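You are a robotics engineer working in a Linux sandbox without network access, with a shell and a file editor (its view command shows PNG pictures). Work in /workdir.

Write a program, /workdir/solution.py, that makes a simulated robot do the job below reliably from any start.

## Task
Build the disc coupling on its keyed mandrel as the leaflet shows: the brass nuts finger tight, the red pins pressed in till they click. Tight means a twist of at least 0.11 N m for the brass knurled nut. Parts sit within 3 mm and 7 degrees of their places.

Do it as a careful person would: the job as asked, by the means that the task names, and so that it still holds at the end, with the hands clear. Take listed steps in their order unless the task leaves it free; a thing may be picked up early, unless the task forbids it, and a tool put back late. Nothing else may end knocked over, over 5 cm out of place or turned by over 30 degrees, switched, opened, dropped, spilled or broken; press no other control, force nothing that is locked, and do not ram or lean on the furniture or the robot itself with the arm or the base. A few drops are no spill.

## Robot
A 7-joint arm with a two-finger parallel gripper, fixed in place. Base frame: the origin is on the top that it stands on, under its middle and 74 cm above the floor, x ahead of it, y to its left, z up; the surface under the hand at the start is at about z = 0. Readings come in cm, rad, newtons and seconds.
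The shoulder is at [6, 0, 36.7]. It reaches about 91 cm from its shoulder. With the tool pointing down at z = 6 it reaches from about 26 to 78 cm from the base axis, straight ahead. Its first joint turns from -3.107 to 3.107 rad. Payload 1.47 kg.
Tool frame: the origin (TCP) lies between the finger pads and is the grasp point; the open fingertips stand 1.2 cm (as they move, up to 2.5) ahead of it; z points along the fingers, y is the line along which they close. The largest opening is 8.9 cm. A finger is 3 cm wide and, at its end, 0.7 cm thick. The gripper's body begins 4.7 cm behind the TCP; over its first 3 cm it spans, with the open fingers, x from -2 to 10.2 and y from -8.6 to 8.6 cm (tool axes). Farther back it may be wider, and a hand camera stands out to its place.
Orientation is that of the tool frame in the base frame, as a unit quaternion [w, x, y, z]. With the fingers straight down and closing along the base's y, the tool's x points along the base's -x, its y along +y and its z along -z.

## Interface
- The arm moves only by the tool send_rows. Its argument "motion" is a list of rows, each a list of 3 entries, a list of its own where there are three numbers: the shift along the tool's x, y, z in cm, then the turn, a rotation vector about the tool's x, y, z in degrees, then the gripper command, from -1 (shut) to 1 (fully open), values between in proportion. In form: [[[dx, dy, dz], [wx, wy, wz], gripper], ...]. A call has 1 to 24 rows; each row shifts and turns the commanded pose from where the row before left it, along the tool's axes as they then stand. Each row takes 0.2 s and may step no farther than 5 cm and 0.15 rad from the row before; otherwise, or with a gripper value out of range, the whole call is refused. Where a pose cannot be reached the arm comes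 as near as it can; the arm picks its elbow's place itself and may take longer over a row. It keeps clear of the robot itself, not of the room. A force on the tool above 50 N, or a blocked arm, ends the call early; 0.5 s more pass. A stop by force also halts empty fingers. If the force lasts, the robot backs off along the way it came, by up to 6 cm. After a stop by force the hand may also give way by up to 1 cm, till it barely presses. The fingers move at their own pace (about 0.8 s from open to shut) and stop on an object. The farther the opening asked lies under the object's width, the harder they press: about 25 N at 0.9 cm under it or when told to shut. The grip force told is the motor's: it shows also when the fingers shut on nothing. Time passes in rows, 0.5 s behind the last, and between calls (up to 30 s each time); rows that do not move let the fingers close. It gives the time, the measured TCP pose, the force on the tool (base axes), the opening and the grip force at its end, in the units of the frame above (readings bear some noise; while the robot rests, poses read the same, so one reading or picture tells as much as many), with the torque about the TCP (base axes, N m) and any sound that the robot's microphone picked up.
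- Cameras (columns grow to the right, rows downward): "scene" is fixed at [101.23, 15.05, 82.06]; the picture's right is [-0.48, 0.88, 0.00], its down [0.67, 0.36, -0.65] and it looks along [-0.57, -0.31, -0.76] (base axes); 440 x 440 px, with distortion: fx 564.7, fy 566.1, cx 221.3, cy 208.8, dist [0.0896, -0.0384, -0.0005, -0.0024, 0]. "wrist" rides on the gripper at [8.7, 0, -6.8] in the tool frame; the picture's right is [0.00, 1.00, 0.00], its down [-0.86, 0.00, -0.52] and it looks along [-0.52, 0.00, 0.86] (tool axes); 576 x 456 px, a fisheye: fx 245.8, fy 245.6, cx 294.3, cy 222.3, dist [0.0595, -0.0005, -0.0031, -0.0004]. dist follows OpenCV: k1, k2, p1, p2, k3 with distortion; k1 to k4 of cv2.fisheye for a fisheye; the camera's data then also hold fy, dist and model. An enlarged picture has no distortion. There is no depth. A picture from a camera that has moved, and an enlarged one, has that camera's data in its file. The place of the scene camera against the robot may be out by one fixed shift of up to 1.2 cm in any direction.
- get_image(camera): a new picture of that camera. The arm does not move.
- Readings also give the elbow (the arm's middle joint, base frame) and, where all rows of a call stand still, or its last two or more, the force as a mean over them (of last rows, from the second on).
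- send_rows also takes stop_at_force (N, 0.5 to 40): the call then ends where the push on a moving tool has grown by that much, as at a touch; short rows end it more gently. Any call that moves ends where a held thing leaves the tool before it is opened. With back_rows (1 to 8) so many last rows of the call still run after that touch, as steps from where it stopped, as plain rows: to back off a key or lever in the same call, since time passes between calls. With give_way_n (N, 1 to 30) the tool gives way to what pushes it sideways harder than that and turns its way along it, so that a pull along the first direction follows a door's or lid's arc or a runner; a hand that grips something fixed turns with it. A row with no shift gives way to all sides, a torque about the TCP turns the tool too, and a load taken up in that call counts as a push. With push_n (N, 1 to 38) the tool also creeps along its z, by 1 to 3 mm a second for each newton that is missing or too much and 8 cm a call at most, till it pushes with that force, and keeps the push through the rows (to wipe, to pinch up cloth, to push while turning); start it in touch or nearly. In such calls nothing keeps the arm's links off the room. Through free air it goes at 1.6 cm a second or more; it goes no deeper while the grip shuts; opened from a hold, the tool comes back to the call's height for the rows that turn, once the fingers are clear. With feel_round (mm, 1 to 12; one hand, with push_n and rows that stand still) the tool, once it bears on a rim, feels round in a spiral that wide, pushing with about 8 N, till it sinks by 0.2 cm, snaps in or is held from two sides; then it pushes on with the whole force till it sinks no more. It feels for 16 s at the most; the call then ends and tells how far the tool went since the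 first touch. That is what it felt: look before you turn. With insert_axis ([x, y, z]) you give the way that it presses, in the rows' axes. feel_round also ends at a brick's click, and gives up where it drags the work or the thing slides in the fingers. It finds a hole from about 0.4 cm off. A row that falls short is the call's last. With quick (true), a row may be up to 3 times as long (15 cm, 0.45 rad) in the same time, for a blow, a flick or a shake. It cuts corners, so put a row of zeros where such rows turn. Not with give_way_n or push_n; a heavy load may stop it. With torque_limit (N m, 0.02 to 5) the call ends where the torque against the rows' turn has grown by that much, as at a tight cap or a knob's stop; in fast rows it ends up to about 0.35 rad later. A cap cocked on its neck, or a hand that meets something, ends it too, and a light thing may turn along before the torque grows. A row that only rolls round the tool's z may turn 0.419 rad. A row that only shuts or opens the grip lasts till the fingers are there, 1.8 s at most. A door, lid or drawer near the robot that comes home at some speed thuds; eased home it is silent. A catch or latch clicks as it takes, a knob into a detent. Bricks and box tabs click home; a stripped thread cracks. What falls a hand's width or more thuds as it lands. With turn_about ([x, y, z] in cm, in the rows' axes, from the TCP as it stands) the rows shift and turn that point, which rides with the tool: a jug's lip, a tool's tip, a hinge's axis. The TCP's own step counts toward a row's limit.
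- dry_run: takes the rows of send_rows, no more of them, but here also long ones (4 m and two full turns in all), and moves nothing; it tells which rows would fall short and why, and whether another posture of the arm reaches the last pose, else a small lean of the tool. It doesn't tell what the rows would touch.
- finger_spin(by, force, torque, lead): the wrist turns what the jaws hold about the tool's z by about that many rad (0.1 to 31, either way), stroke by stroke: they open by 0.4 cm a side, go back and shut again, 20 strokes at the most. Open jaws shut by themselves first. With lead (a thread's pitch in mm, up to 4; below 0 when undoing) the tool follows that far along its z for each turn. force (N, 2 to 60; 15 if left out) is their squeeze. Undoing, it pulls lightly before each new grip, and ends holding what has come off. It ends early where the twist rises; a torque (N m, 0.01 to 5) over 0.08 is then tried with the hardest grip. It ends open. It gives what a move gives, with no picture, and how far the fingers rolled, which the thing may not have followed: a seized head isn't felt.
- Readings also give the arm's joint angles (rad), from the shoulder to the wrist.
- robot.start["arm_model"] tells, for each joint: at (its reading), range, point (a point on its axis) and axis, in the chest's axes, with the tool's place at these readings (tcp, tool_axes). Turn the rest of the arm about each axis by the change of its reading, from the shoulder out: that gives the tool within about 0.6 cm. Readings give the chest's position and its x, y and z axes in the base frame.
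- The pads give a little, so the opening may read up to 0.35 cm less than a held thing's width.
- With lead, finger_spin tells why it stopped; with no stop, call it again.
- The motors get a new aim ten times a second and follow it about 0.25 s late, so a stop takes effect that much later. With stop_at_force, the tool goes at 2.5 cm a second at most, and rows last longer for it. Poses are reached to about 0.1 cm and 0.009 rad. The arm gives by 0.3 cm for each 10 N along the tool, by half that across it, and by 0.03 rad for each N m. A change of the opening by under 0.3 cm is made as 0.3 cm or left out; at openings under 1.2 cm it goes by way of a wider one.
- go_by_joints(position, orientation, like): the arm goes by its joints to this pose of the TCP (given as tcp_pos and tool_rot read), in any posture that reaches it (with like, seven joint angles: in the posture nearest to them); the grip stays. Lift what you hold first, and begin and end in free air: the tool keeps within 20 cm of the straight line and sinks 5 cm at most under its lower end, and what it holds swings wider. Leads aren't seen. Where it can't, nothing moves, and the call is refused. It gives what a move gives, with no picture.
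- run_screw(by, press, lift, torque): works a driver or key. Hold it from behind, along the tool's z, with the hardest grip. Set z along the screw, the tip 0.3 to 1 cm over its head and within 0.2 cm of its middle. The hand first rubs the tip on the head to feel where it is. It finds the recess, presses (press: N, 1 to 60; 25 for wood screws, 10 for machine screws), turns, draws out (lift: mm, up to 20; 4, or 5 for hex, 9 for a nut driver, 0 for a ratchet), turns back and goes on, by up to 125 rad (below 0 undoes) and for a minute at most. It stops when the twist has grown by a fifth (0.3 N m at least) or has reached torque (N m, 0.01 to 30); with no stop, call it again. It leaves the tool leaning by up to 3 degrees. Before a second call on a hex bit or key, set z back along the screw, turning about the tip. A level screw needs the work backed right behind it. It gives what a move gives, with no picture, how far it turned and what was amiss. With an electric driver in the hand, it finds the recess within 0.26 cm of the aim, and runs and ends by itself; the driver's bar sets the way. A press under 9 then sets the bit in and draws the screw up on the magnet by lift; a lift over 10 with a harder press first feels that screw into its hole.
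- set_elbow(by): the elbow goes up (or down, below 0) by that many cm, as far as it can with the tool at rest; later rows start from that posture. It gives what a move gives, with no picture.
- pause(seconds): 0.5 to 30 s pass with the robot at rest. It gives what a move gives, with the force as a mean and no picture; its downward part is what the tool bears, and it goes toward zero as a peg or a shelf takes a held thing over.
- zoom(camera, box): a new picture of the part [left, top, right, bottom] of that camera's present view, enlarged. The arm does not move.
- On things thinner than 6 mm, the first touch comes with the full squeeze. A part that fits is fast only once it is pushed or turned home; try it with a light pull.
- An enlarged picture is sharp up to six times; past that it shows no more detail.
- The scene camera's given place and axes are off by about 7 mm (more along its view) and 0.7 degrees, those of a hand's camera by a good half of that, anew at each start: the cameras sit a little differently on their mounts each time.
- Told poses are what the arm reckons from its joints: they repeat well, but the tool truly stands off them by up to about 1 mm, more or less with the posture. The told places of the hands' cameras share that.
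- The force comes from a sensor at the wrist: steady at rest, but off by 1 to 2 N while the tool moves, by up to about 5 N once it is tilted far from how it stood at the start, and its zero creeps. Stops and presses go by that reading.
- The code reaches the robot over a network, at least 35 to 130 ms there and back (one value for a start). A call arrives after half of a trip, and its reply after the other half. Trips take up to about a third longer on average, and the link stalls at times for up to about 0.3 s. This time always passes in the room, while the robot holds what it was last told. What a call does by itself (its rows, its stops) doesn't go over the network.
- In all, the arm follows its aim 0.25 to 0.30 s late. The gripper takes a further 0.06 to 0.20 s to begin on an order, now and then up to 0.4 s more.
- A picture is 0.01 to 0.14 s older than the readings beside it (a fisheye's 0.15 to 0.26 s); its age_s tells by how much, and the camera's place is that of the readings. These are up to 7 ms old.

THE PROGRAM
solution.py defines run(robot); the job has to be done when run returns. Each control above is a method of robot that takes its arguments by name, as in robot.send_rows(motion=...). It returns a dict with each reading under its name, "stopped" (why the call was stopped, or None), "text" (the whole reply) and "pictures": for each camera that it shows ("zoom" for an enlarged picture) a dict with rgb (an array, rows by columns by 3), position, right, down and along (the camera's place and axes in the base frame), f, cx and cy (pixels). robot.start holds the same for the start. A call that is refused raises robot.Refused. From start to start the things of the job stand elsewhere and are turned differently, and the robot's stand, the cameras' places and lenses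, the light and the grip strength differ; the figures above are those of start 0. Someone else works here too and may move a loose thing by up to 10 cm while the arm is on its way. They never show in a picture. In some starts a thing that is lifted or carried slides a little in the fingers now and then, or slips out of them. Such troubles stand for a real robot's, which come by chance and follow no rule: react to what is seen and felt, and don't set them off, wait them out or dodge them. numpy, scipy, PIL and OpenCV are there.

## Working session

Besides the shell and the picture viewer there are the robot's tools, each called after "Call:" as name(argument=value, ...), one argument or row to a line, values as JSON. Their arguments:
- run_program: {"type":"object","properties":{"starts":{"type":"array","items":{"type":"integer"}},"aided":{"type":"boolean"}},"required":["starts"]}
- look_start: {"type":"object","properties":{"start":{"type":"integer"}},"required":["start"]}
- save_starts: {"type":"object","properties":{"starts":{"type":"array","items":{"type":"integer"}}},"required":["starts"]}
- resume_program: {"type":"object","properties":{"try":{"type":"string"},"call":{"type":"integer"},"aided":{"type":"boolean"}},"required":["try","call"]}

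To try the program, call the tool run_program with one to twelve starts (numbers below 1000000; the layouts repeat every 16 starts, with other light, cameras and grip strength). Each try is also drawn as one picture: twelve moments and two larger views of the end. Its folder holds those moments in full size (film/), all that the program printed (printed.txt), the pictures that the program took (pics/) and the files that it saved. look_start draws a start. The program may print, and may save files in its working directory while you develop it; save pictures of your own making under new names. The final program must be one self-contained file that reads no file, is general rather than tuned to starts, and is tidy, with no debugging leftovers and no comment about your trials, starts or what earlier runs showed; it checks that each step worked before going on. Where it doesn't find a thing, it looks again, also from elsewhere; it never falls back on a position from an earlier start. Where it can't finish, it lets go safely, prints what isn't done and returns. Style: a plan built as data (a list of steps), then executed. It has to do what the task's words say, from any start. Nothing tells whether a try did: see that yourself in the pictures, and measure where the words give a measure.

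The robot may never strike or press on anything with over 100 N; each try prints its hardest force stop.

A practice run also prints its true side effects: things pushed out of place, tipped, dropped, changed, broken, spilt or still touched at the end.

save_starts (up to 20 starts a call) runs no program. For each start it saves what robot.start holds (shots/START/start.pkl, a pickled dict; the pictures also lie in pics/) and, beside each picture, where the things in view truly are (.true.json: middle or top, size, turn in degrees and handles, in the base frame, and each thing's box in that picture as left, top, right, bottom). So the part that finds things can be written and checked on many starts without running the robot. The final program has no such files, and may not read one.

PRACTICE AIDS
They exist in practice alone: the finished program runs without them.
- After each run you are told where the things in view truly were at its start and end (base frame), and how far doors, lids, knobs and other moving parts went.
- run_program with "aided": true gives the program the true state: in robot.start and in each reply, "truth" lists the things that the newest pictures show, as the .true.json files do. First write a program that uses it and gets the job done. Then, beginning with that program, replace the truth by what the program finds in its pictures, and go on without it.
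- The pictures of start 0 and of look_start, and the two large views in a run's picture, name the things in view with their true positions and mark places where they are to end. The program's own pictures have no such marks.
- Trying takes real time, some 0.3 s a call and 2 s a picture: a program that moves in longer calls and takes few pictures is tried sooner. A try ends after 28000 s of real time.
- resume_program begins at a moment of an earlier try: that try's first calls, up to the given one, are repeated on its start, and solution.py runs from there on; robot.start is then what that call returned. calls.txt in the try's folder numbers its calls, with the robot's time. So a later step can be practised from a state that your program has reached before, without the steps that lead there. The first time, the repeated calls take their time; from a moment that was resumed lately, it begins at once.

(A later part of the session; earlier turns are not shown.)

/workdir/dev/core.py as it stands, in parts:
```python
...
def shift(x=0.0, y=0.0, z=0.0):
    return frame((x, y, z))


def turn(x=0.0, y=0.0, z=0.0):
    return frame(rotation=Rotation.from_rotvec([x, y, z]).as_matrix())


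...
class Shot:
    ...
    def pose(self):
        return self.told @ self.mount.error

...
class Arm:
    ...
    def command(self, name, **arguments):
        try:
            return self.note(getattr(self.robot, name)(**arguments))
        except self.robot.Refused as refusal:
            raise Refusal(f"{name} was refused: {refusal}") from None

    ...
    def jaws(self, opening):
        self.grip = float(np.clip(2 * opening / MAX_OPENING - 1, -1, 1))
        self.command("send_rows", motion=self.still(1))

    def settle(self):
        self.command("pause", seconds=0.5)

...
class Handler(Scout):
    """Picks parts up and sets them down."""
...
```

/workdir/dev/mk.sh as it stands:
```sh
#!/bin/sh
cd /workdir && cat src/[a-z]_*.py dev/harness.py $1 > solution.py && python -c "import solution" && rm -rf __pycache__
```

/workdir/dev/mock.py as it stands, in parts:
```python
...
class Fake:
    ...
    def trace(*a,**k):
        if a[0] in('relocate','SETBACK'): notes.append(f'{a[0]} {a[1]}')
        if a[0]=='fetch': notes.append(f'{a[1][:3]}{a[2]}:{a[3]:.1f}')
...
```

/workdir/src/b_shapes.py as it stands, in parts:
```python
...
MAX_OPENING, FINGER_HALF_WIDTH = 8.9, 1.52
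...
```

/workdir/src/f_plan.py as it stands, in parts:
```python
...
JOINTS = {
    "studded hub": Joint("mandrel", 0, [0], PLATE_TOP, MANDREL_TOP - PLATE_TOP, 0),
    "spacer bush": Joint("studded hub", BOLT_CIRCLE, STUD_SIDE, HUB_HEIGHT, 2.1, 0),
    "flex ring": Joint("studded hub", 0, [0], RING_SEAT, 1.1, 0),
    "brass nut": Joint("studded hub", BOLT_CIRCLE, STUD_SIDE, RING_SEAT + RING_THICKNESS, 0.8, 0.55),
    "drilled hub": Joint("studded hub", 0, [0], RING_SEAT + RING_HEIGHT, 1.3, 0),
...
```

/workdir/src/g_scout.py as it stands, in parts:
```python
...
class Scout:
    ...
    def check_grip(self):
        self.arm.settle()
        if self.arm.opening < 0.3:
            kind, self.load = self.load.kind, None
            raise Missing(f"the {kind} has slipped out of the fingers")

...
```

```bash
cd /workdir/dev; cat > t10.py <<'E'


_pick, _dropped = Handler.pick, set()


def _clumsy(self, part, index, joints):
    staged = part.slot is not None
    _pick(self, part, index, joints)
    key = part.kind, sum(p.kind == part.kind for p in self.bench.built)
    if not staged and key not in _dropped and any(p.kind == JOINTS[part.kind].base for p in self.bench.parts if p not in self.bench.loose):
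        _dropped.add(key)
        arm = self.arm
        way = self.bench.mandrel.middle - arm.pose[:3, 3]
        way = 2.5 * way[:2] / np.hypot(*way[:2]) * (len(_dropped) % 2)
        rows = arm.rows(arm.pose, shift(*way, 2) @ arm.pose @ turn(y=0.1), 1.0)
        wide = float(np.clip(2 * (arm.opening + 0.5) / MAX_OPENING - 1, -1, 1))
        with suppress(Refusal):
            arm.command("send_rows", motion=[[a, w, wide] for a, w, _ in rows])
        arm.aimed = arm.pose
        arm.settle()
        arm.jaws(0)
        trace("DROPPED", part.kind, (arm.pose @ self.held)[:3, 3])
        self.check_grip()


Handler.pick = _clumsy
E
timeout 500 python mock.py 3 | tail -1 | cut -c1-300; cd ..; sh dev/mk.sh dev/t10.py
```

```text
3 50s calls 428 relocate spacer bush stu0:0.8 spa0:2.1 spa1:2.2 spa2:4.1 fle0:0.1 bra0:0.2 bra1:0.4 bra2:3.1 dri0:0.3 relocate red pin red0:1.7 relocate red pin red2:3.1 relocate red pin red1:1.9
```

Call:
run_program(
  starts=[8,10,12,13],
  aided=true,
)

```text
start 8: the program ran to its end; ended at 1216 s after 755 calls; force stops 0; side effects: none; picture: runs/021_start8/film.png
truly, at the start (base frame, cm): studded hub middle [57.2, -12.8, 2.5], turned 134.0 degrees; bushed flex ring middle [52.6, -40.5, 0.7], turned -123.0 degrees; drilled hub middle [27.3, -15.6, 1.4], turned 41.0 degrees; spacer bush middle [39.4, -25.9, 0.5], turned 102.0 degrees; spacer bush middle [33.1, -11.8, 0.5], turned 46.0 degrees; spacer bush middle [46.0, 3.3, 0.5], turned 179.0 degrees; brass knurled nut middle [34.9, -27.7, 0.8], turned -55.0 degrees; red drive pin middle [36.4, 2.8, 0.7], turned -100.0 degrees; brass knurled nut middle [52.3, -24.8, 0.8], turned 179.0 degrees; red drive pin middle [40.8, -13.0, 1.2], turned -141.0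 degrees; brass knurled nut middle [40.9, -1.2, 0.8], turned -150.0 degrees; red drive pin middle [20.4, -7.3, 0.7], turned 107.0 degrees; leaflet middle [24.6, -38.7, 13.3], turned 130.0 degrees; nut block middle [59.2, -27.8, 0.5], turned 135.0 degrees; cylinder barrel middle [66.6, -35.2, 3.2], turned 135.0 degrees; blue wiper ring middle [68.7, -45.8, 0.5], turned -45.0 degrees
truly, at the end (base frame, cm): studded hub middle [43.3, -9.7, 3.5], turned 135.0 degrees; bushed flex ring middle [52.6, -40.5, 0.7], turned -123.0 degrees; drilled hub middle [27.3, -15.6, 1.4], turned 41.0 degrees; spacer bush middle [41.2, -11.8, 4.3], turned -21.0 degrees; spacer bush middle [47.7, -10.1, 4.3], turned 61.0 degrees; spacer bush middle [43.0, -5.5, 4.3], turned 112.0 degrees; brass knurled nut middle [34.8, -27.8, 0.8], turned -65.0 degrees; red drive pin middle [36.4, 2.8, 0.7], turned -100.0 degrees; brass knurled nut middle [52.3, -24.8, 0.8], turned 179.0 degrees; red drive pin middle [53.5, 8.7, 0.7], turned 31.0 degrees; brass knurled nut middle [40.9, -1.2, 0.8], turned -150.0 degrees; red drive pin middle [20.4, -7.3, 0.7], turned 107.0 degrees; cylinder barrel middle [66.6, -35.2, 3.2], turned 135.0 degrees; nut block middle [59.2, -27.8, 0.5], turned 135.0 degrees; leaflet middle [24.6, -38.7, 13.3], turned 130.0 degrees; blue wiper ring middle [68.7, -45.8, 0.5], turned -45.0 degrees
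fit the studded hub: the studded hub has slipped out of the fingers
fit spacer bush 1: the fingers did not close on the spacer bush
fit spacer bush 1: the spacer bush has slipped out of the fingers
fit spacer bush 2: the spacer bush has slipped out of the fingers
fit spacer bush 3: the spacer bush has slipped out of the fingers
fit the flex ring: the fingers did not close on the flex ring
fit the flex ring: the fingers did not close on the flex ring
fit the flex ring: the fingers did not close on the flex ring
fit the flex ring: the fingers did not close on the flex ring
fit the flex ring: the fingers did not close on the flex ring
fit the flex ring: the fingers did not close on the flex ring
fit the flex ring: the fingers did not close on the flex ring
fit the flex ring: the fingers did not close on the flex ring
fit the flex ring: the fingers did not close on the flex ring
Not done: fit the flex ring, start brass nut 1, tighten brass nut 1, start brass nut 2, tighten brass nut 2, start brass nut 3, tighten brass nut 3, fit the drilled hub, insert red pin 1, press red pin 1, insert red pin 2, press red pin 2, insert red pin 3, press red pin 3
cpu 369.5 calls 756

start 10: the program ran to its end; ended at 1090 s after 568 calls; force stops 0; side effects: coupling nut is still touched; picture: runs/021_start10/film.png
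truly, at the start (base frame, cm): studded hub middle [52.9, 1.1, 2.5], turned -161.0 degrees; bushed flex ring middle [48.9, -23.8, 0.7], turned 153.0 degrees; drilled hub middle [34.4, -3.8, 1.4], turned 151.0 degrees; spacer bush middle [44.0, -31.3, 0.5], turned -82.0 degrees; spacer bush middle [50.0, -12.6, 0.5], turned -22.0 degrees; spacer bush middle [31.1, -12.7, 0.5], turned 16.0 degrees; brass knurled nut middle [43.3, -18.0, 0.8], turned 36.0 degrees; red drive pin middle [20.9, -6.9, 0.7], turned -119.0 degrees; brass knurled nut middle [36.6, -15.0, 0.8], turned 76.0 degrees; red drive pin middle [35.5, -26.5, 0.7], turned 81.0 degrees; brass knurled nut middle [70.9, -31.0, 0.8], turned 104.0 degrees; red drive pin middle [23.7, -20.4, 0.7], turned -29.0 degrees; pin block middle [25.2, 6.2, 1.2], turned 135.0 degrees; nut block middle [59.2, -27.8, 0.5], turned 135.0 degrees
truly, at the end (base frame, cm): studded hub middle [43.2, -9.7, 3.5], turned 131.0 degrees; bushed flex ring middle [44.0, -9.0, 5.4], turned 131.0 degrees; drilled hub middle [34.4, -3.8, 1.4], turned 151.0 degrees; spacer bush middle [47.6, -10.2, 4.3], turned 5.0 degrees; brass knurled nut middle [43.2, -5.3, 5.9], turned 82.0 degrees; red drive pin middle [20.9, -6.9, 0.7], turned -119.0 degrees; brass knurled nut middle [39.5, -19.2, 0.8], turned 63.0 degrees; red drive pin middle [35.5, -26.5, 0.7], turned 81.0 degrees; brass knurled nut middle [70.6, -31.0, 10.4], turned 132.0 degrees; red drive pin middle [23.7, -20.4, 0.7], turned -29.0 degrees; cylinder barrel middle [66.6, -35.2, 3.2], turned 135.0 degrees; front cap middle [75.2, -38.6, 1.6], turned 123.0 degrees; nut block middle [59.2, -27.8, 0.5], turned 135.0 degrees; blue wiper ring middle [68.7, -45.8, 0.5],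 turned -45.0 degrees; tie-rod end cap middle [94.3, -57.7, 6.0], turned 143.0 degrees; leaflet middle [60.0, -72.2, 13.3], turned 135.0 degrees
fit the studded hub: the studded hub has slipped out of the fingers
fit spacer bush 1: the spacer bush has slipped out of the fingers
fit spacer bush 2: the spacer bush has slipped out of the fingers
fit spacer bush 3: the spacer bush has slipped out of the fingers
fit the flex ring: the flex ring has slipped out of the fingers
start brass nut 1: the brass nut has slipped out of the fingers
start brass nut 2: the brass nut has slipped out of the fingers
start brass nut 2: the arm cannot get there
start brass nut 2: the arm cannot get there
start brass nut 2: the arm cannot get there
start brass nut 2: the arm cannot get there
start brass nut 2: the arm cannot get there
start brass nut 2: the arm cannot get there
start brass nut 2: the arm cannot get there
start brass nut 2: the arm cannot get there
Not done: start brass nut 2, tighten brass nut 2, start brass nut 3, tighten brass nut 3, fit the drilled hub, insert red pin 1, press red pin 1, insert red pin 2, press red pin 2, insert red pin 3, press red pin 3
cpu 271.6 calls 569

start 12: the program ran to its end; ended at 2175 s after 1164 calls; force stops 0; side effects: none; picture: runs/021_start12/film.png
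truly, at the start (base frame, cm): studded hub middle [54.3, 13.6, 2.5], turned -115.0 degrees; bushed flex ring middle [57.4, -1.7, 0.7], turned -43.0 degrees; drilled hub middle [30.1, 17.5, 1.4], turned 172.0 degrees; spacer bush middle [24.8, -1.0, 0.5], turned -110.0 degrees; spacer bush middle [31.2, -1.1, 0.5], turned 50.0 degrees; spacer bush middle [26.1, 8.8, 0.5], turned -42.0 degrees; brass knurled nut middle [46.1, 5.6, 0.8], turned 77.0 degrees; red drive pin middle [18.4, 23.2, 0.7], turned -148.0 degrees; brass knurled nut middle [56.6, 30.2, 0.8], turned -104.0 degrees; red drive pin middle [27.2, -6.6, 0.7], turned -159.0 degrees; brass knurled nut middle [36.4, 4.9, 0.8], turned -160.0 degrees; red drive pin middle [39.8, 24.8, 0.7], turned 58.0 degrees; pin block middle [18.5, 12.2, 1.2], turned 180.0 degrees; nut block middle [66.5, 12.2, 0.5], turned -180.0 degrees
truly, at the end (base frame, cm): studded hub middle [42.5, 13.7, 3.5], turned 180.0 degrees; bushed flex ring middle [42.5, 14.7, 5.4], turned -60.0 degrees; drilled hub middle [42.5, 15.6, 7.5], turned 180.0 degrees; brass knurled nut middle [45.8, 16.6, 5.9], turned 75.0 degrees; red drive pin middle [42.5, 18.5, 6.6], turned 64.0 degrees; brass knurled nut middle [39.2, 16.6, 5.9], turned 115.0 degrees; red drive pin middle [39.2, 12.8, 6.6], turned -177.0 degrees; brass knurled nut middle [42.5, 10.9, 5.9], turned -111.0 degrees; red drive pin middle [45.8, 12.8, 6.6], turned 153.0 degrees; pin block middle [18.5, 12.2, 1.2], turned 180.0 degrees; nut block middle [66.5, 12.2, 0.5], turned -180.0 degrees; leaflet middle [50.2, -21.7, 13.3], turned -175.0 degrees; cylinder barrel middle [77.0, 12.2, 3.2], turned -180.0 degrees
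fit the studded hub: the studded hub has slipped out of the fingers
fit spacer bush 1: the spacer bush has slipped out of the fingers
fit spacer bush 2: the spacer bush has slipped out of the fingers
fit spacer bush 3: the spacer bush has slipped out of the fingers
fit the flex ring: the flex ring has slipped out of the fingers
start brass nut 1: the brass nut has slipped out of the fingers
start brass nut 2: the brass nut has slipped out of the fingers
start brass nut 2: the brass nut has been turned over and has to be found anew
start brass nut 3: the brass nut has slipped out of the fingers
start brass nut 3: the brass nut has been turned over and has to be found anew
fit the drilled hub: the drilled hub has slipped out of the fingers
insert red pin 1: the red pin has slipped out of the fingers
insert red pin 2: the red pin has slipped out of the fingers
insert red pin 3: the red pin has slipped out of the fingers
cpu 465.2 calls 1165

start 13: the program ran to its end; ended at 1186 s after 624 calls; force stops 0; side effects: none; picture: runs/021_start13/film.png
truly, at the start (base frame, cm): studded hub middle [43.3, -30.4, 2.5], turned 70.0 degrees; bushed flex ring middle [48.9, -12.6, 0.7], turned 66.0 degrees; drilled hub middle [31.1, -9.9, 1.4], turned 124.0 degrees; spacer bush middle [31.7, -29.0, 0.5], turned 77.0 degrees; spacer bush middle [27.9, -18.9, 0.5], turned -105.0 degrees; spacer bush middle [22.9, -17.6, 0.5], turned -84.0 degrees; brass knurled nut middle [33.9, -34.5, 0.8], turned 6.0 degrees; red drive pin middle [14.7, -20.6, 0.7], turned 97.0 degrees; brass knurled nut middle [61.2, -22.5, 0.8], turned -110.0 degrees; red drive pin middle [23.5, -27.3, 0.7], turned -60.0 degrees; brass knurled nut middle [47.6, -51.4, 0.8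], turned 23.0 degrees; red drive pin middle [32.5, -18.0, 0.7], turned 160.0 degrees; nut block middle [52.1, -41.9, 0.5], turned 135.0 degrees; leaflet middle [17.8, -42.0, 13.3], turned 135.0 degrees; pin block middle [18.2, -8.0, 1.2], turned 135.0 degrees
truly, at the end (base frame, cm): studded hub middle [36.3, -23.9, 3.5], turned 135.0 degrees; bushed flex ring middle [48.9, -12.6, 0.7], turned 66.0 degrees; drilled hub middle [31.1, -9.9, 1.4], turned 124.0 degrees; spacer bush middle [34.3, -25.9, 4.3], turned 47.0 degrees; spacer bush middle [28.7, -20.3, 0.7], turned -85.0 degrees; spacer bush middle [40.6, -24.1, 4.3], turned -56.0 degrees; brass knurled nut middle [33.9, -34.5, 0.8], turned 6.0 degrees; red drive pin middle [14.7, -20.6, 0.7], turned 97.0 degrees; brass knurled nut middle [61.2, -22.5, 0.8], turned -110.0 degrees; red drive pin middle [23.5, -27.3, 0.7], turned -60.0 degrees; brass knurled nut middle [47.6, -51.4, 0.8], turned 23.0 degrees; red drive pin middle [53.0, -24.3, 0.7], turned 159.0 degrees; pin block middle [18.2, -8.0, 1.2], turned 135.0 degrees; leaflet middle [17.8, -42.0, 13.3], turned 135.0 degrees; nut block middle [52.1, -41.9, 0.5], turned 135.0 degrees; cylinder barrel middle [59.6, -49.3, 3.2], turned 135.0 degrees
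fit the studded hub: the studded hub has slipped out of the fingers
fit spacer bush 1: the spacer bush has slipped out of the fingers
fit spacer bush 2: the spacer bush has slipped out of the fingers
fit spacer bush 3: no spacer bush can be taken hold of
fit spacer bush 3: no spacer bush can be taken hold of
fit spacer bush 3: no spacer bush can be taken hold of
fit spacer bush 3: no spacer bush can be taken hold of
fit spacer bush 3: no spacer bush can be taken hold of
fit spacer bush 3: no spacer bush can be taken hold of
fit spacer bush 3: no spacer bush can be taken hold of
fit spacer bush 3: no spacer bush can be taken hold of
fit spacer bush 3: the spacer bush has slipped out of the fingers
Not done: fit spacer bush 3, fit the flex ring, start brass nut 1, tighten brass nut 1, start brass nut 2, tighten brass nut 2, start brass nut 3, tighten brass nut 3, fit the drilled hub, insert red pin 1, press red pin 1, insert red pin 2, press red pin 2, insert red pin 3, press red pin 3
cpu 442.9 calls 625
```

```bash
cd /workdir; wc -l src/*.py; cat src/a_geometry.py src/b_shapes.py
```

```text
    99 src/a_geometry.py
   271 src/b_shapes.py
   271 src/c_vision.py
   184 src/d_arm.py
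   393 src/e_bench.py
   359 src/f_plan.py
   256 src/g_scout.py
   372 src/h_builder.py
    46 src/i_plan.py
  2251 total
"""Builds the disc coupling on its keyed mandrel.

The hand camera surveys the bench and is calibrated on the mandrel's plate.  Each part is
then located by fitting its known outline to enlarged pictures: on the bench, in the
fingers, and again once it is in place.  Lengths are in cm, angles in rad, and a pose is a
4 x 4 matrix.
"""
import re
from collections import Counter, namedtuple
from contextlib import suppress
from functools import lru_cache
from itertools import chain, islice, permutations, product

import cv2
import numpy as np
from scipy.spatial.transform import Rotation

DEG = np.pi / 180
THIRD = 2 * np.pi / 3
UP = np.array([0.0, 0.0, 1.0])


class Setback(Exception):
    """An action did not work out; the step may be tried again."""


# ---------------------------------------------------------------- geometry

def frame(position=(0, 0, 0), rotation=np.eye(3)):
    pose = np.eye(4)
    pose[:3, :3], pose[:3, 3] = rotation, position
    return pose


def shift(x=0.0, y=0.0, z=0.0):
    return frame((x, y, z))


def turn(x=0.0, y=0.0, z=0.0):
    return frame(rotation=Rotation.from_rotvec([x, y, z]).as_matrix())


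def twist(step):
    """The pose for three shifts followed by a rotation vector."""
    return frame(step[:3], Rotation.from_rotvec(step[3:]).as_matrix())


def untwist(pose):
    return np.concatenate([pose[:3, 3], Rotation.from_matrix(pose[:3, :3]).as_rotvec()])


def inverse(pose):
    return frame(-pose[:3, 3] @ pose[:3, :3], pose[:3, :3].T)


def between(first, second, share):
    return first @ twist(share * untwist(inverse(first) @ second))


def apply(pose, points):
    return np.asarray(points, float) @ pose[:3, :3].T + pose[:3, 3]


def raised(pose, height):
    return shift(z=height) @ pose


def yaw_of(pose):
    return np.arctan2(pose[1, 0], pose[0, 0])


def levelled(pose):
    """The pose stood upright on the bench."""
    return shift(*pose[:2, 3]) @ turn(z=yaw_of(pose))


def wrap(angle, period=2 * np.pi):
    return (angle + period / 2) % period - period / 2


def polar(radius, angle):
    return radius * np.cos(angle), radius * np.sin(angle)


def gap(first, second):
    """Horizontal distance between two poses."""
    return float(np.hypot(*(first[:2, 3] - second[:2, 3])))


def lean_between(first, second):
    """Angle between the z axes of two poses."""
    return float(np.arccos(np.clip(first[:3, 2] @ second[:3, 2], -1, 1)))


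def hand_down(heading, tilt=0.0):
    """Fingers down with the camera towards `heading`; a positive tilt lifts the camera."""
    return turn(z=heading) @ turn(x=np.pi) @ turn(y=tilt)


# ---------------------------------------------------------------- shapes of things

BOLT_CIRCLE = 3.8
PLATE_TOP, MANDREL_TOP = 1.0, 7.4
HUB_HEIGHT, FLANGE, STUD_TOP = 2.8, 0.9, 4.9
BUSH_HEIGHT, NUT_HEIGHT, RING_THICKNESS, RING_HEIGHT = 1.0, 1.6, 0.3, 1.3
PIN_SHANK, PIN_LENGTH = 2.0, 3.2
STAND_TOP, COLUMN_RADIUS, COLUMN_TOP, TALLEST = 10.0, 6.5, 42.0, 27.5
BOLTS = list(product((-3.7, 3.7), (-4.1, 4.1)))
KEY_SIDE = [k * THIRD for k in range(3)]
STUD_SIDE = [np.pi + k * THIRD for k in range(3)]


def disc(radius, cx=0.0, cy=0.0):
    return lambda x, y: np.hypot(x - cx, y - cy) - radius


def slab(x0, x1, y0, y1):
    return lambda x, y: np.maximum(np.maximum(x0 - x, x - x1), np.maximum(y0 - y, y - y1))


def arm_half_width(x):
    return 1.0 + 0.124 * (BOLT_CIRCLE - x)


def spider(first_arm):
    """Signed distance to a hub's three-armed flange."""
    def distance(x, y):
        radius = np.hypot(x, y)
        along, across = polar(radius, wrap(np.arctan2(y, x) - first_arm, THIRD))
        arm = np.where(along < BOLT_CIRCLE, abs(across) - arm_half_width(along),
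                       np.hypot(along - BOLT_CIRCLE, across) - 0.98)
        return np.minimum(arm, radius - 1.9)
    return distance


def ring_radius(angle):
    return np.interp(abs(wrap(angle, np.pi / 3)) / DEG, [0, 3, 6, 9, 12, 15, 18, 21, 24, 30],
                     [4.7, 4.67, 4.57, 4.42, 4.23, 4.1, 4.01, 3.93, 3.89, 3.88])


def ring_blank(x, y):
    radius = np.hypot(x, y)
    return np.maximum(radius - ring_radius(np.arctan2(y, x)), 2.4 - radius)


def curve(points):
    """Edge samples (point and tangent) midway between successive points."""
    points = np.asarray(points, float)
    steps = np.diff(points, axis=0)
    return np.hstack([points[:-1] + steps / 2, steps / np.linalg.norm(steps, axis=1)[:, None]])


def line(start, end, count):
    return curve(np.linspace(start, end, count + 1))


def arc(radius, z, count, centre=(0, 0), start=0.0, end=2 * np.pi):
    angle = start + (end - start) * (np.arange(count) + 0.5) / count
    x, y = polar(radius, angle)
    return np.column_stack([x + centre[0], y + centre[1], np.full(count, z),
                            -np.sin(angle), np.cos(angle), np.zeros(count)])


def moved(pose, edges):
    return np.hstack([apply(pose, edges[:, :3]), edges[:, 3:] @ pose[:3, :3].T])


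def spider_edges(arms, z):
    one = np.vstack([arc(0.98, z, 12, (BOLT_CIRCLE, 0), -1.35, 1.35)]
                    + [line((1.7, side * arm_half_width(1.7), z), (BOLT_CIRCLE, side, z), 9)
                       for side in (-1, 1)])
    return np.vstack([moved(turn(z=angle), one) for angle in arms])


class Shape:
    """Upright prisms (outline, bottom, top) with the edges that pictures show of them.

    `rims` are fixed edges; `barrels` (x, y, radius, bottom, top) are cylinders whose
    outline depends on where the camera is.
    """

    def __init__(self, solids, rims=(), barrels=(), extent=5.3):
        self.solids, self.barrels, self.extent = solids, barrels, extent
        self.rims = np.vstack(rims) if len(rims) else np.zeros((0, 6))
        self._skin = None

    def plus(self, rims, barrels):
        return Shape(self.solids, [self.rims, *rims], [*self.barrels, *barrels], self.extent)

    def edges(self, eye):
        found = [self.rims]
        for x, y, radius, bottom, top in self.barrels:
            towards = np.arctan2(eye[1] - y, eye[0] - x)
            spread = np.arccos(min(1.0, radius / max(np.hypot(eye[0] - x, eye[1] - y), 1e-6)))
            for side in (-1, 1):
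                dx, dy = polar(radius, towards + side * spread)
                found.append(line((x + dx, y + dy, bottom), (x + dx, y + dy, top),
                                  int(np.clip(7 * (top - bottom), 4, 14))))
        return np.vstack(found)

    def hides(self, points, eye, margin):
        """Which points the shape, grown by `margin`, hides from the eye (all in its frame)."""
        rays = eye - points
        rise = np.where(abs(rays[:, 2]) < 1e-6, 1e-6, rays[:, 2])
        hidden = np.zeros(len(points), bool)
        for outline, bottom, top in self.solids:
            ends = np.array([bottom - margin - points[:, 2], top + margin - points[:, 2]]) / rise
            near, far = np.clip(np.sort(ends, axis=0), 0, 1)
            along = near[:, None] + (far - near)[:, None] * np.linspace(0, 1, 24) ** 1.6
            distance = outline(points[:, :1] + along * rays[:, :1],
                               points[:, 1:2] + along * rays[:, 1:2])
            hidden |= (far > near) & (distance.min(axis=1) < margin)
        return hidden

    def covers(self, point, margin):
        """Whether a point lies over or under the shape, grown by `margin`."""
        return any(outline(point[0], point[1]) < margin for outline, _, _ in self.solids)

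    @property
    def skin(self):
        """Points that cover the surface."""
        if self._skin is None:
            x, y = np.meshgrid(*[np.arange(-self.extent, self.extent, 0.14)] * 2)
            points = []
            for outline, bottom, top in self.solids:
                distance = outline(x, y)
                for z in np.linspace(bottom, top, int((top - bottom) / 0.14) + 2):
                    keep = (distance < 0.06) & ((distance > -0.1) | (z in (bottom, top)))
                    points.append(np.column_stack([x[keep], y[keep], np.full(keep.sum(), z)]))
            self._skin = np.vstack(points)
        return self._skin


def make_mandrel():
    corners = [(4.8, -5.2), (4.8, 5.2), (-4.8, 5.2), (-4.8, -5.2)]
    sides = [line((*corners[k - 1], PLATE_TOP), (*corners[k], PLATE_TOP), 30)[1:-1]
             for k in range(4)]
    return Shape(
        [(slab(-4.8, 4.8, -5.2, 5.2), 0, PLATE_TOP), (disc(1.0), PLATE_TOP, MANDREL_TOP - 0.27),
         (disc(0.8), PLATE_TOP, MANDREL_TOP),
         (slab(0, 1.3, -0.3, 0.3), PLATE_TOP, MANDREL_TOP - 0.3)]
        + [(disc(0.62, *bolt), PLATE_TOP, PLATE_TOP + 0.7) for bolt in BOLTS],
        sides + [arc(0.88, PLATE_TOP + 0.13, 20, bolt) for bolt in BOLTS]
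        + [arc(0.8, MANDREL_TOP, 32), arc(1.0, MANDREL_TOP - 0.27, 32)])


def make_studded_hub():
    studs = [polar(BOLT_CIRCLE, angle) for angle in STUD_SIDE]
    return Shape(
        [(disc(1.9), 0, HUB_HEIGHT), (spider(np.pi), HUB_HEIGHT - FLANGE, HUB_HEIGHT)]
        + [(disc(0.3, *stud), HUB_HEIGHT, STUD_TOP - 0.1) for stud in studs],
        [spider_edges(STUD_SIDE, HUB_HEIGHT), arc(1.03, HUB_HEIGHT, 30, start=0.45, end=5.83)]
        + [arc(1.91, HUB_HEIGHT, 4, start=a - 0.25, end=a + 0.25) for a in KEY_SIDE]
        + [arc(0.205, STUD_TOP, 10, stud) for stud in studs],
        [(*stud, 0.3, HUB_HEIGHT + 0.3, STUD_TOP - 0.2) for stud in studs])


def make_drilled_hub():
    return Shape(
        [(disc(1.9), 0, HUB_HEIGHT), (spider(0), 0, FLANGE)],
        [spider_edges(KEY_SIDE, FLANGE), arc(1.03, HUB_HEIGHT, 30, start=0.45, end=5.83),
         arc(1.89, HUB_HEIGHT, 48)]
        + [arc(0.33, FLANGE, 14, polar(BOLT_CIRCLE, angle)) for angle in KEY_SIDE],
        [(0, 0, 1.9, FLANGE + 0.3, HUB_HEIGHT - 0.1)])


def make_ring():
    bushes = [polar(BOLT_CIRCLE, angle) for angle in KEY_SIDE]
    angle = np.linspace(0, 2 * np.pi, 121)
    outline = curve(np.column_stack([*polar(ring_radius(angle), angle), np.zeros(121)]))
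    return Shape(
        [(ring_blank, 0, RING_THICKNESS)]
        + [(disc(0.7, *bush), 0, RING_HEIGHT) for bush in bushes],
        [moved(shift(z=z), edges) for z in (0, RING_THICKNESS)
         for edges in (outline, arc(2.4, 0, 44))]
        + [arc(0.335, RING_THICKNESS, 14, polar(BOLT_CIRCLE, a)) for a in STUD_SIDE]
        + [arc(0.67, RING_HEIGHT, 24, bush) for bush in bushes]
        + [arc(0.4, RING_HEIGHT, 12, bush) for bush in bushes])


def make_spacer():
    return Shape([(disc(0.7), 0, BUSH_HEIGHT)],
                 [arc(0.672, BUSH_HEIGHT, 40), arc(0.39, BUSH_HEIGHT, 20), arc(0.695, 0.03, 28),
                  arc(0.39, 0, 20)],
                 [(0, 0, 0.7, 0.1, BUSH_HEIGHT - 0.1)], extent=0.9)


def make_nut():
    """The knurled end is up, the plain skirt down."""
    return Shape([(disc(0.78), 0.3, NUT_HEIGHT - 0.05), (disc(0.7), 0, NUT_HEIGHT)],
                 [arc(0.735, NUT_HEIGHT, 40), arc(0.375, NUT_HEIGHT, 20), arc(0.655, 0, 28),
                  arc(0.41, 0, 24)],
                 [(0, 0, 0.78, 0.4, NUT_HEIGHT - 0.1)], extent=0.9)


def make_pin():
    """The tip is at the origin and the head is up."""
    return Shape([(disc(0.3), 0.35, PIN_SHANK), (disc(0.7), PIN_SHANK, PIN_LENGTH - 0.1),
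                  (disc(0.6), PIN_SHANK, PIN_LENGTH), (disc(0.17), 0, 0.35)],
                 [arc(0.7, PIN_SHANK, 40), arc(0.7, PIN_LENGTH - 0.1, 28),
                  arc(0.6, PIN_LENGTH, 28), arc(0.17, 0, 12)],
                 [(0, 0, 0.3, 0.4, PIN_SHANK - 0.05),
                  (0, 0, 0.7, PIN_SHANK + 0.05, PIN_LENGTH - 0.15)], extent=0.8)


def make_block(height):
    corners = [(2, -5.8, height), (2, 5.8, height), (-2, 5.8, height), (-2, -5.8, height)]
    return Shape([(slab(-2, 2, -5.8, 5.8), 0, height)],
                 [line(corners[k - 1], corners[k], 36 if k % 2 else 14) for k in range(4)],
                 extent=6.3)


SHAPES = {"nut block": make_block(1.0), "pin block": make_block(2.4),
          "mandrel": make_mandrel(), "studded hub": make_studded_hub(),
          "drilled hub": make_drilled_hub(), "flex ring": make_ring(),
          "spacer bush": make_spacer(), "brass nut": make_nut(), "red pin": make_pin()}
# The hubs with the edges of their undersides too, for when they have fallen over.
OVERTURNED = {
    "studded hub": SHAPES["studded hub"].plus(
        [spider_edges(STUD_SIDE, HUB_HEIGHT - FLANGE), arc(1.89, 0, 48), arc(1.03, 0, 30)],
        [(0, 0, 1.9, 0.1, HUB_HEIGHT - FLANGE - 0.1)]),
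    "drilled hub": SHAPES["drilled hub"].plus(
        [spider_edges(KEY_SIDE, 0), arc(1.03, 0, 30),
         *(arc(0.33, 0, 14, polar(BOLT_CIRCLE, angle)) for angle in KEY_SIDE)], [])}

STAND = Shape([(slab(-16, 13.6, -13, 22), 6, STAND_TOP)], extent=22.5)
MAX_OPENING, FINGER_HALF_WIDTH = 8.9, 1.52


def tip_depth(opening):
    """How far the fingertips stand ahead of the TCP."""
    return float(np.interp(opening, [0, 1.5, 2.2, 3, 4, 5.5, 6.8, 7.5, 8.9],
                           [2.4, 2.48, 2.5, 2.47, 2.4, 2.16, 1.89, 1.71, 1.2]))


def hand_boxes(opening):
    """Boxes (x0, x1, y0, y1, z0, z1) in the tool frame: eight of the fingers, then the rest."""
    tip, half = tip_depth(opening), opening / 2
    finger = [(FINGER_HALF_WIDTH, 0, 0.7, 4, 0), (1.05, 0.7, 1.35, 4, 0.9),
              (1.45, 0.3, 2.2, 6.5, 3.7), (1.0, 2.2, min(5.3, 8.7 - half), 9, 5.4)]
    boxes = [(-wide, wide, *sorted((side * (half + inner), side * (half + outer))),
              tip - back, tip - front)
             for wide, inner, outer, back, front in finger for side in (-1, 1)]
    return boxes + [(-2.3, 3.0, -5.1, 5.1, -9, -4.7), (-3.8, 3.8, -5, 5, -22, -9),
                    (-5.6, -3.2, -1.8, 1.8, -12, -8.3), (7.6, 11, -1.6, 1.6, -10, -6.6),
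                    (3.8, 7.6, -0.6, 0.6, -12.5, -9)]


def hand_shape(opening):
    return Shape([(slab(*box[:4]), *box[4:]) for box in hand_boxes(opening)[:9]])


@lru_cache
def hand_points(opening):
    """Points on the surface of the fingers, and on that of the rest of the hand."""
    clouds = []
    for index, box in enumerate(hand_boxes(opening)):
        spacing = 0.3 if index < 4 else 1.0
        axes = [np.linspace(low, high, int((high - low) / spacing) + 2)
                for low, high in zip(box[::2], box[1::2])]
        points = np.stack(np.meshgrid(*axes), axis=-1).reshape(-1, 3)
        clouds.append(points[((points == box[::2]) | (points == box[1::2])).any(axis=1)])
    return np.vstack(clouds[:4]), np.vstack(clouds[4:])


def hand_cloud(opening):
    fingers, rest = hand_points(round(opening, 1))
    return np.vstack([fingers[::7], rest])
```

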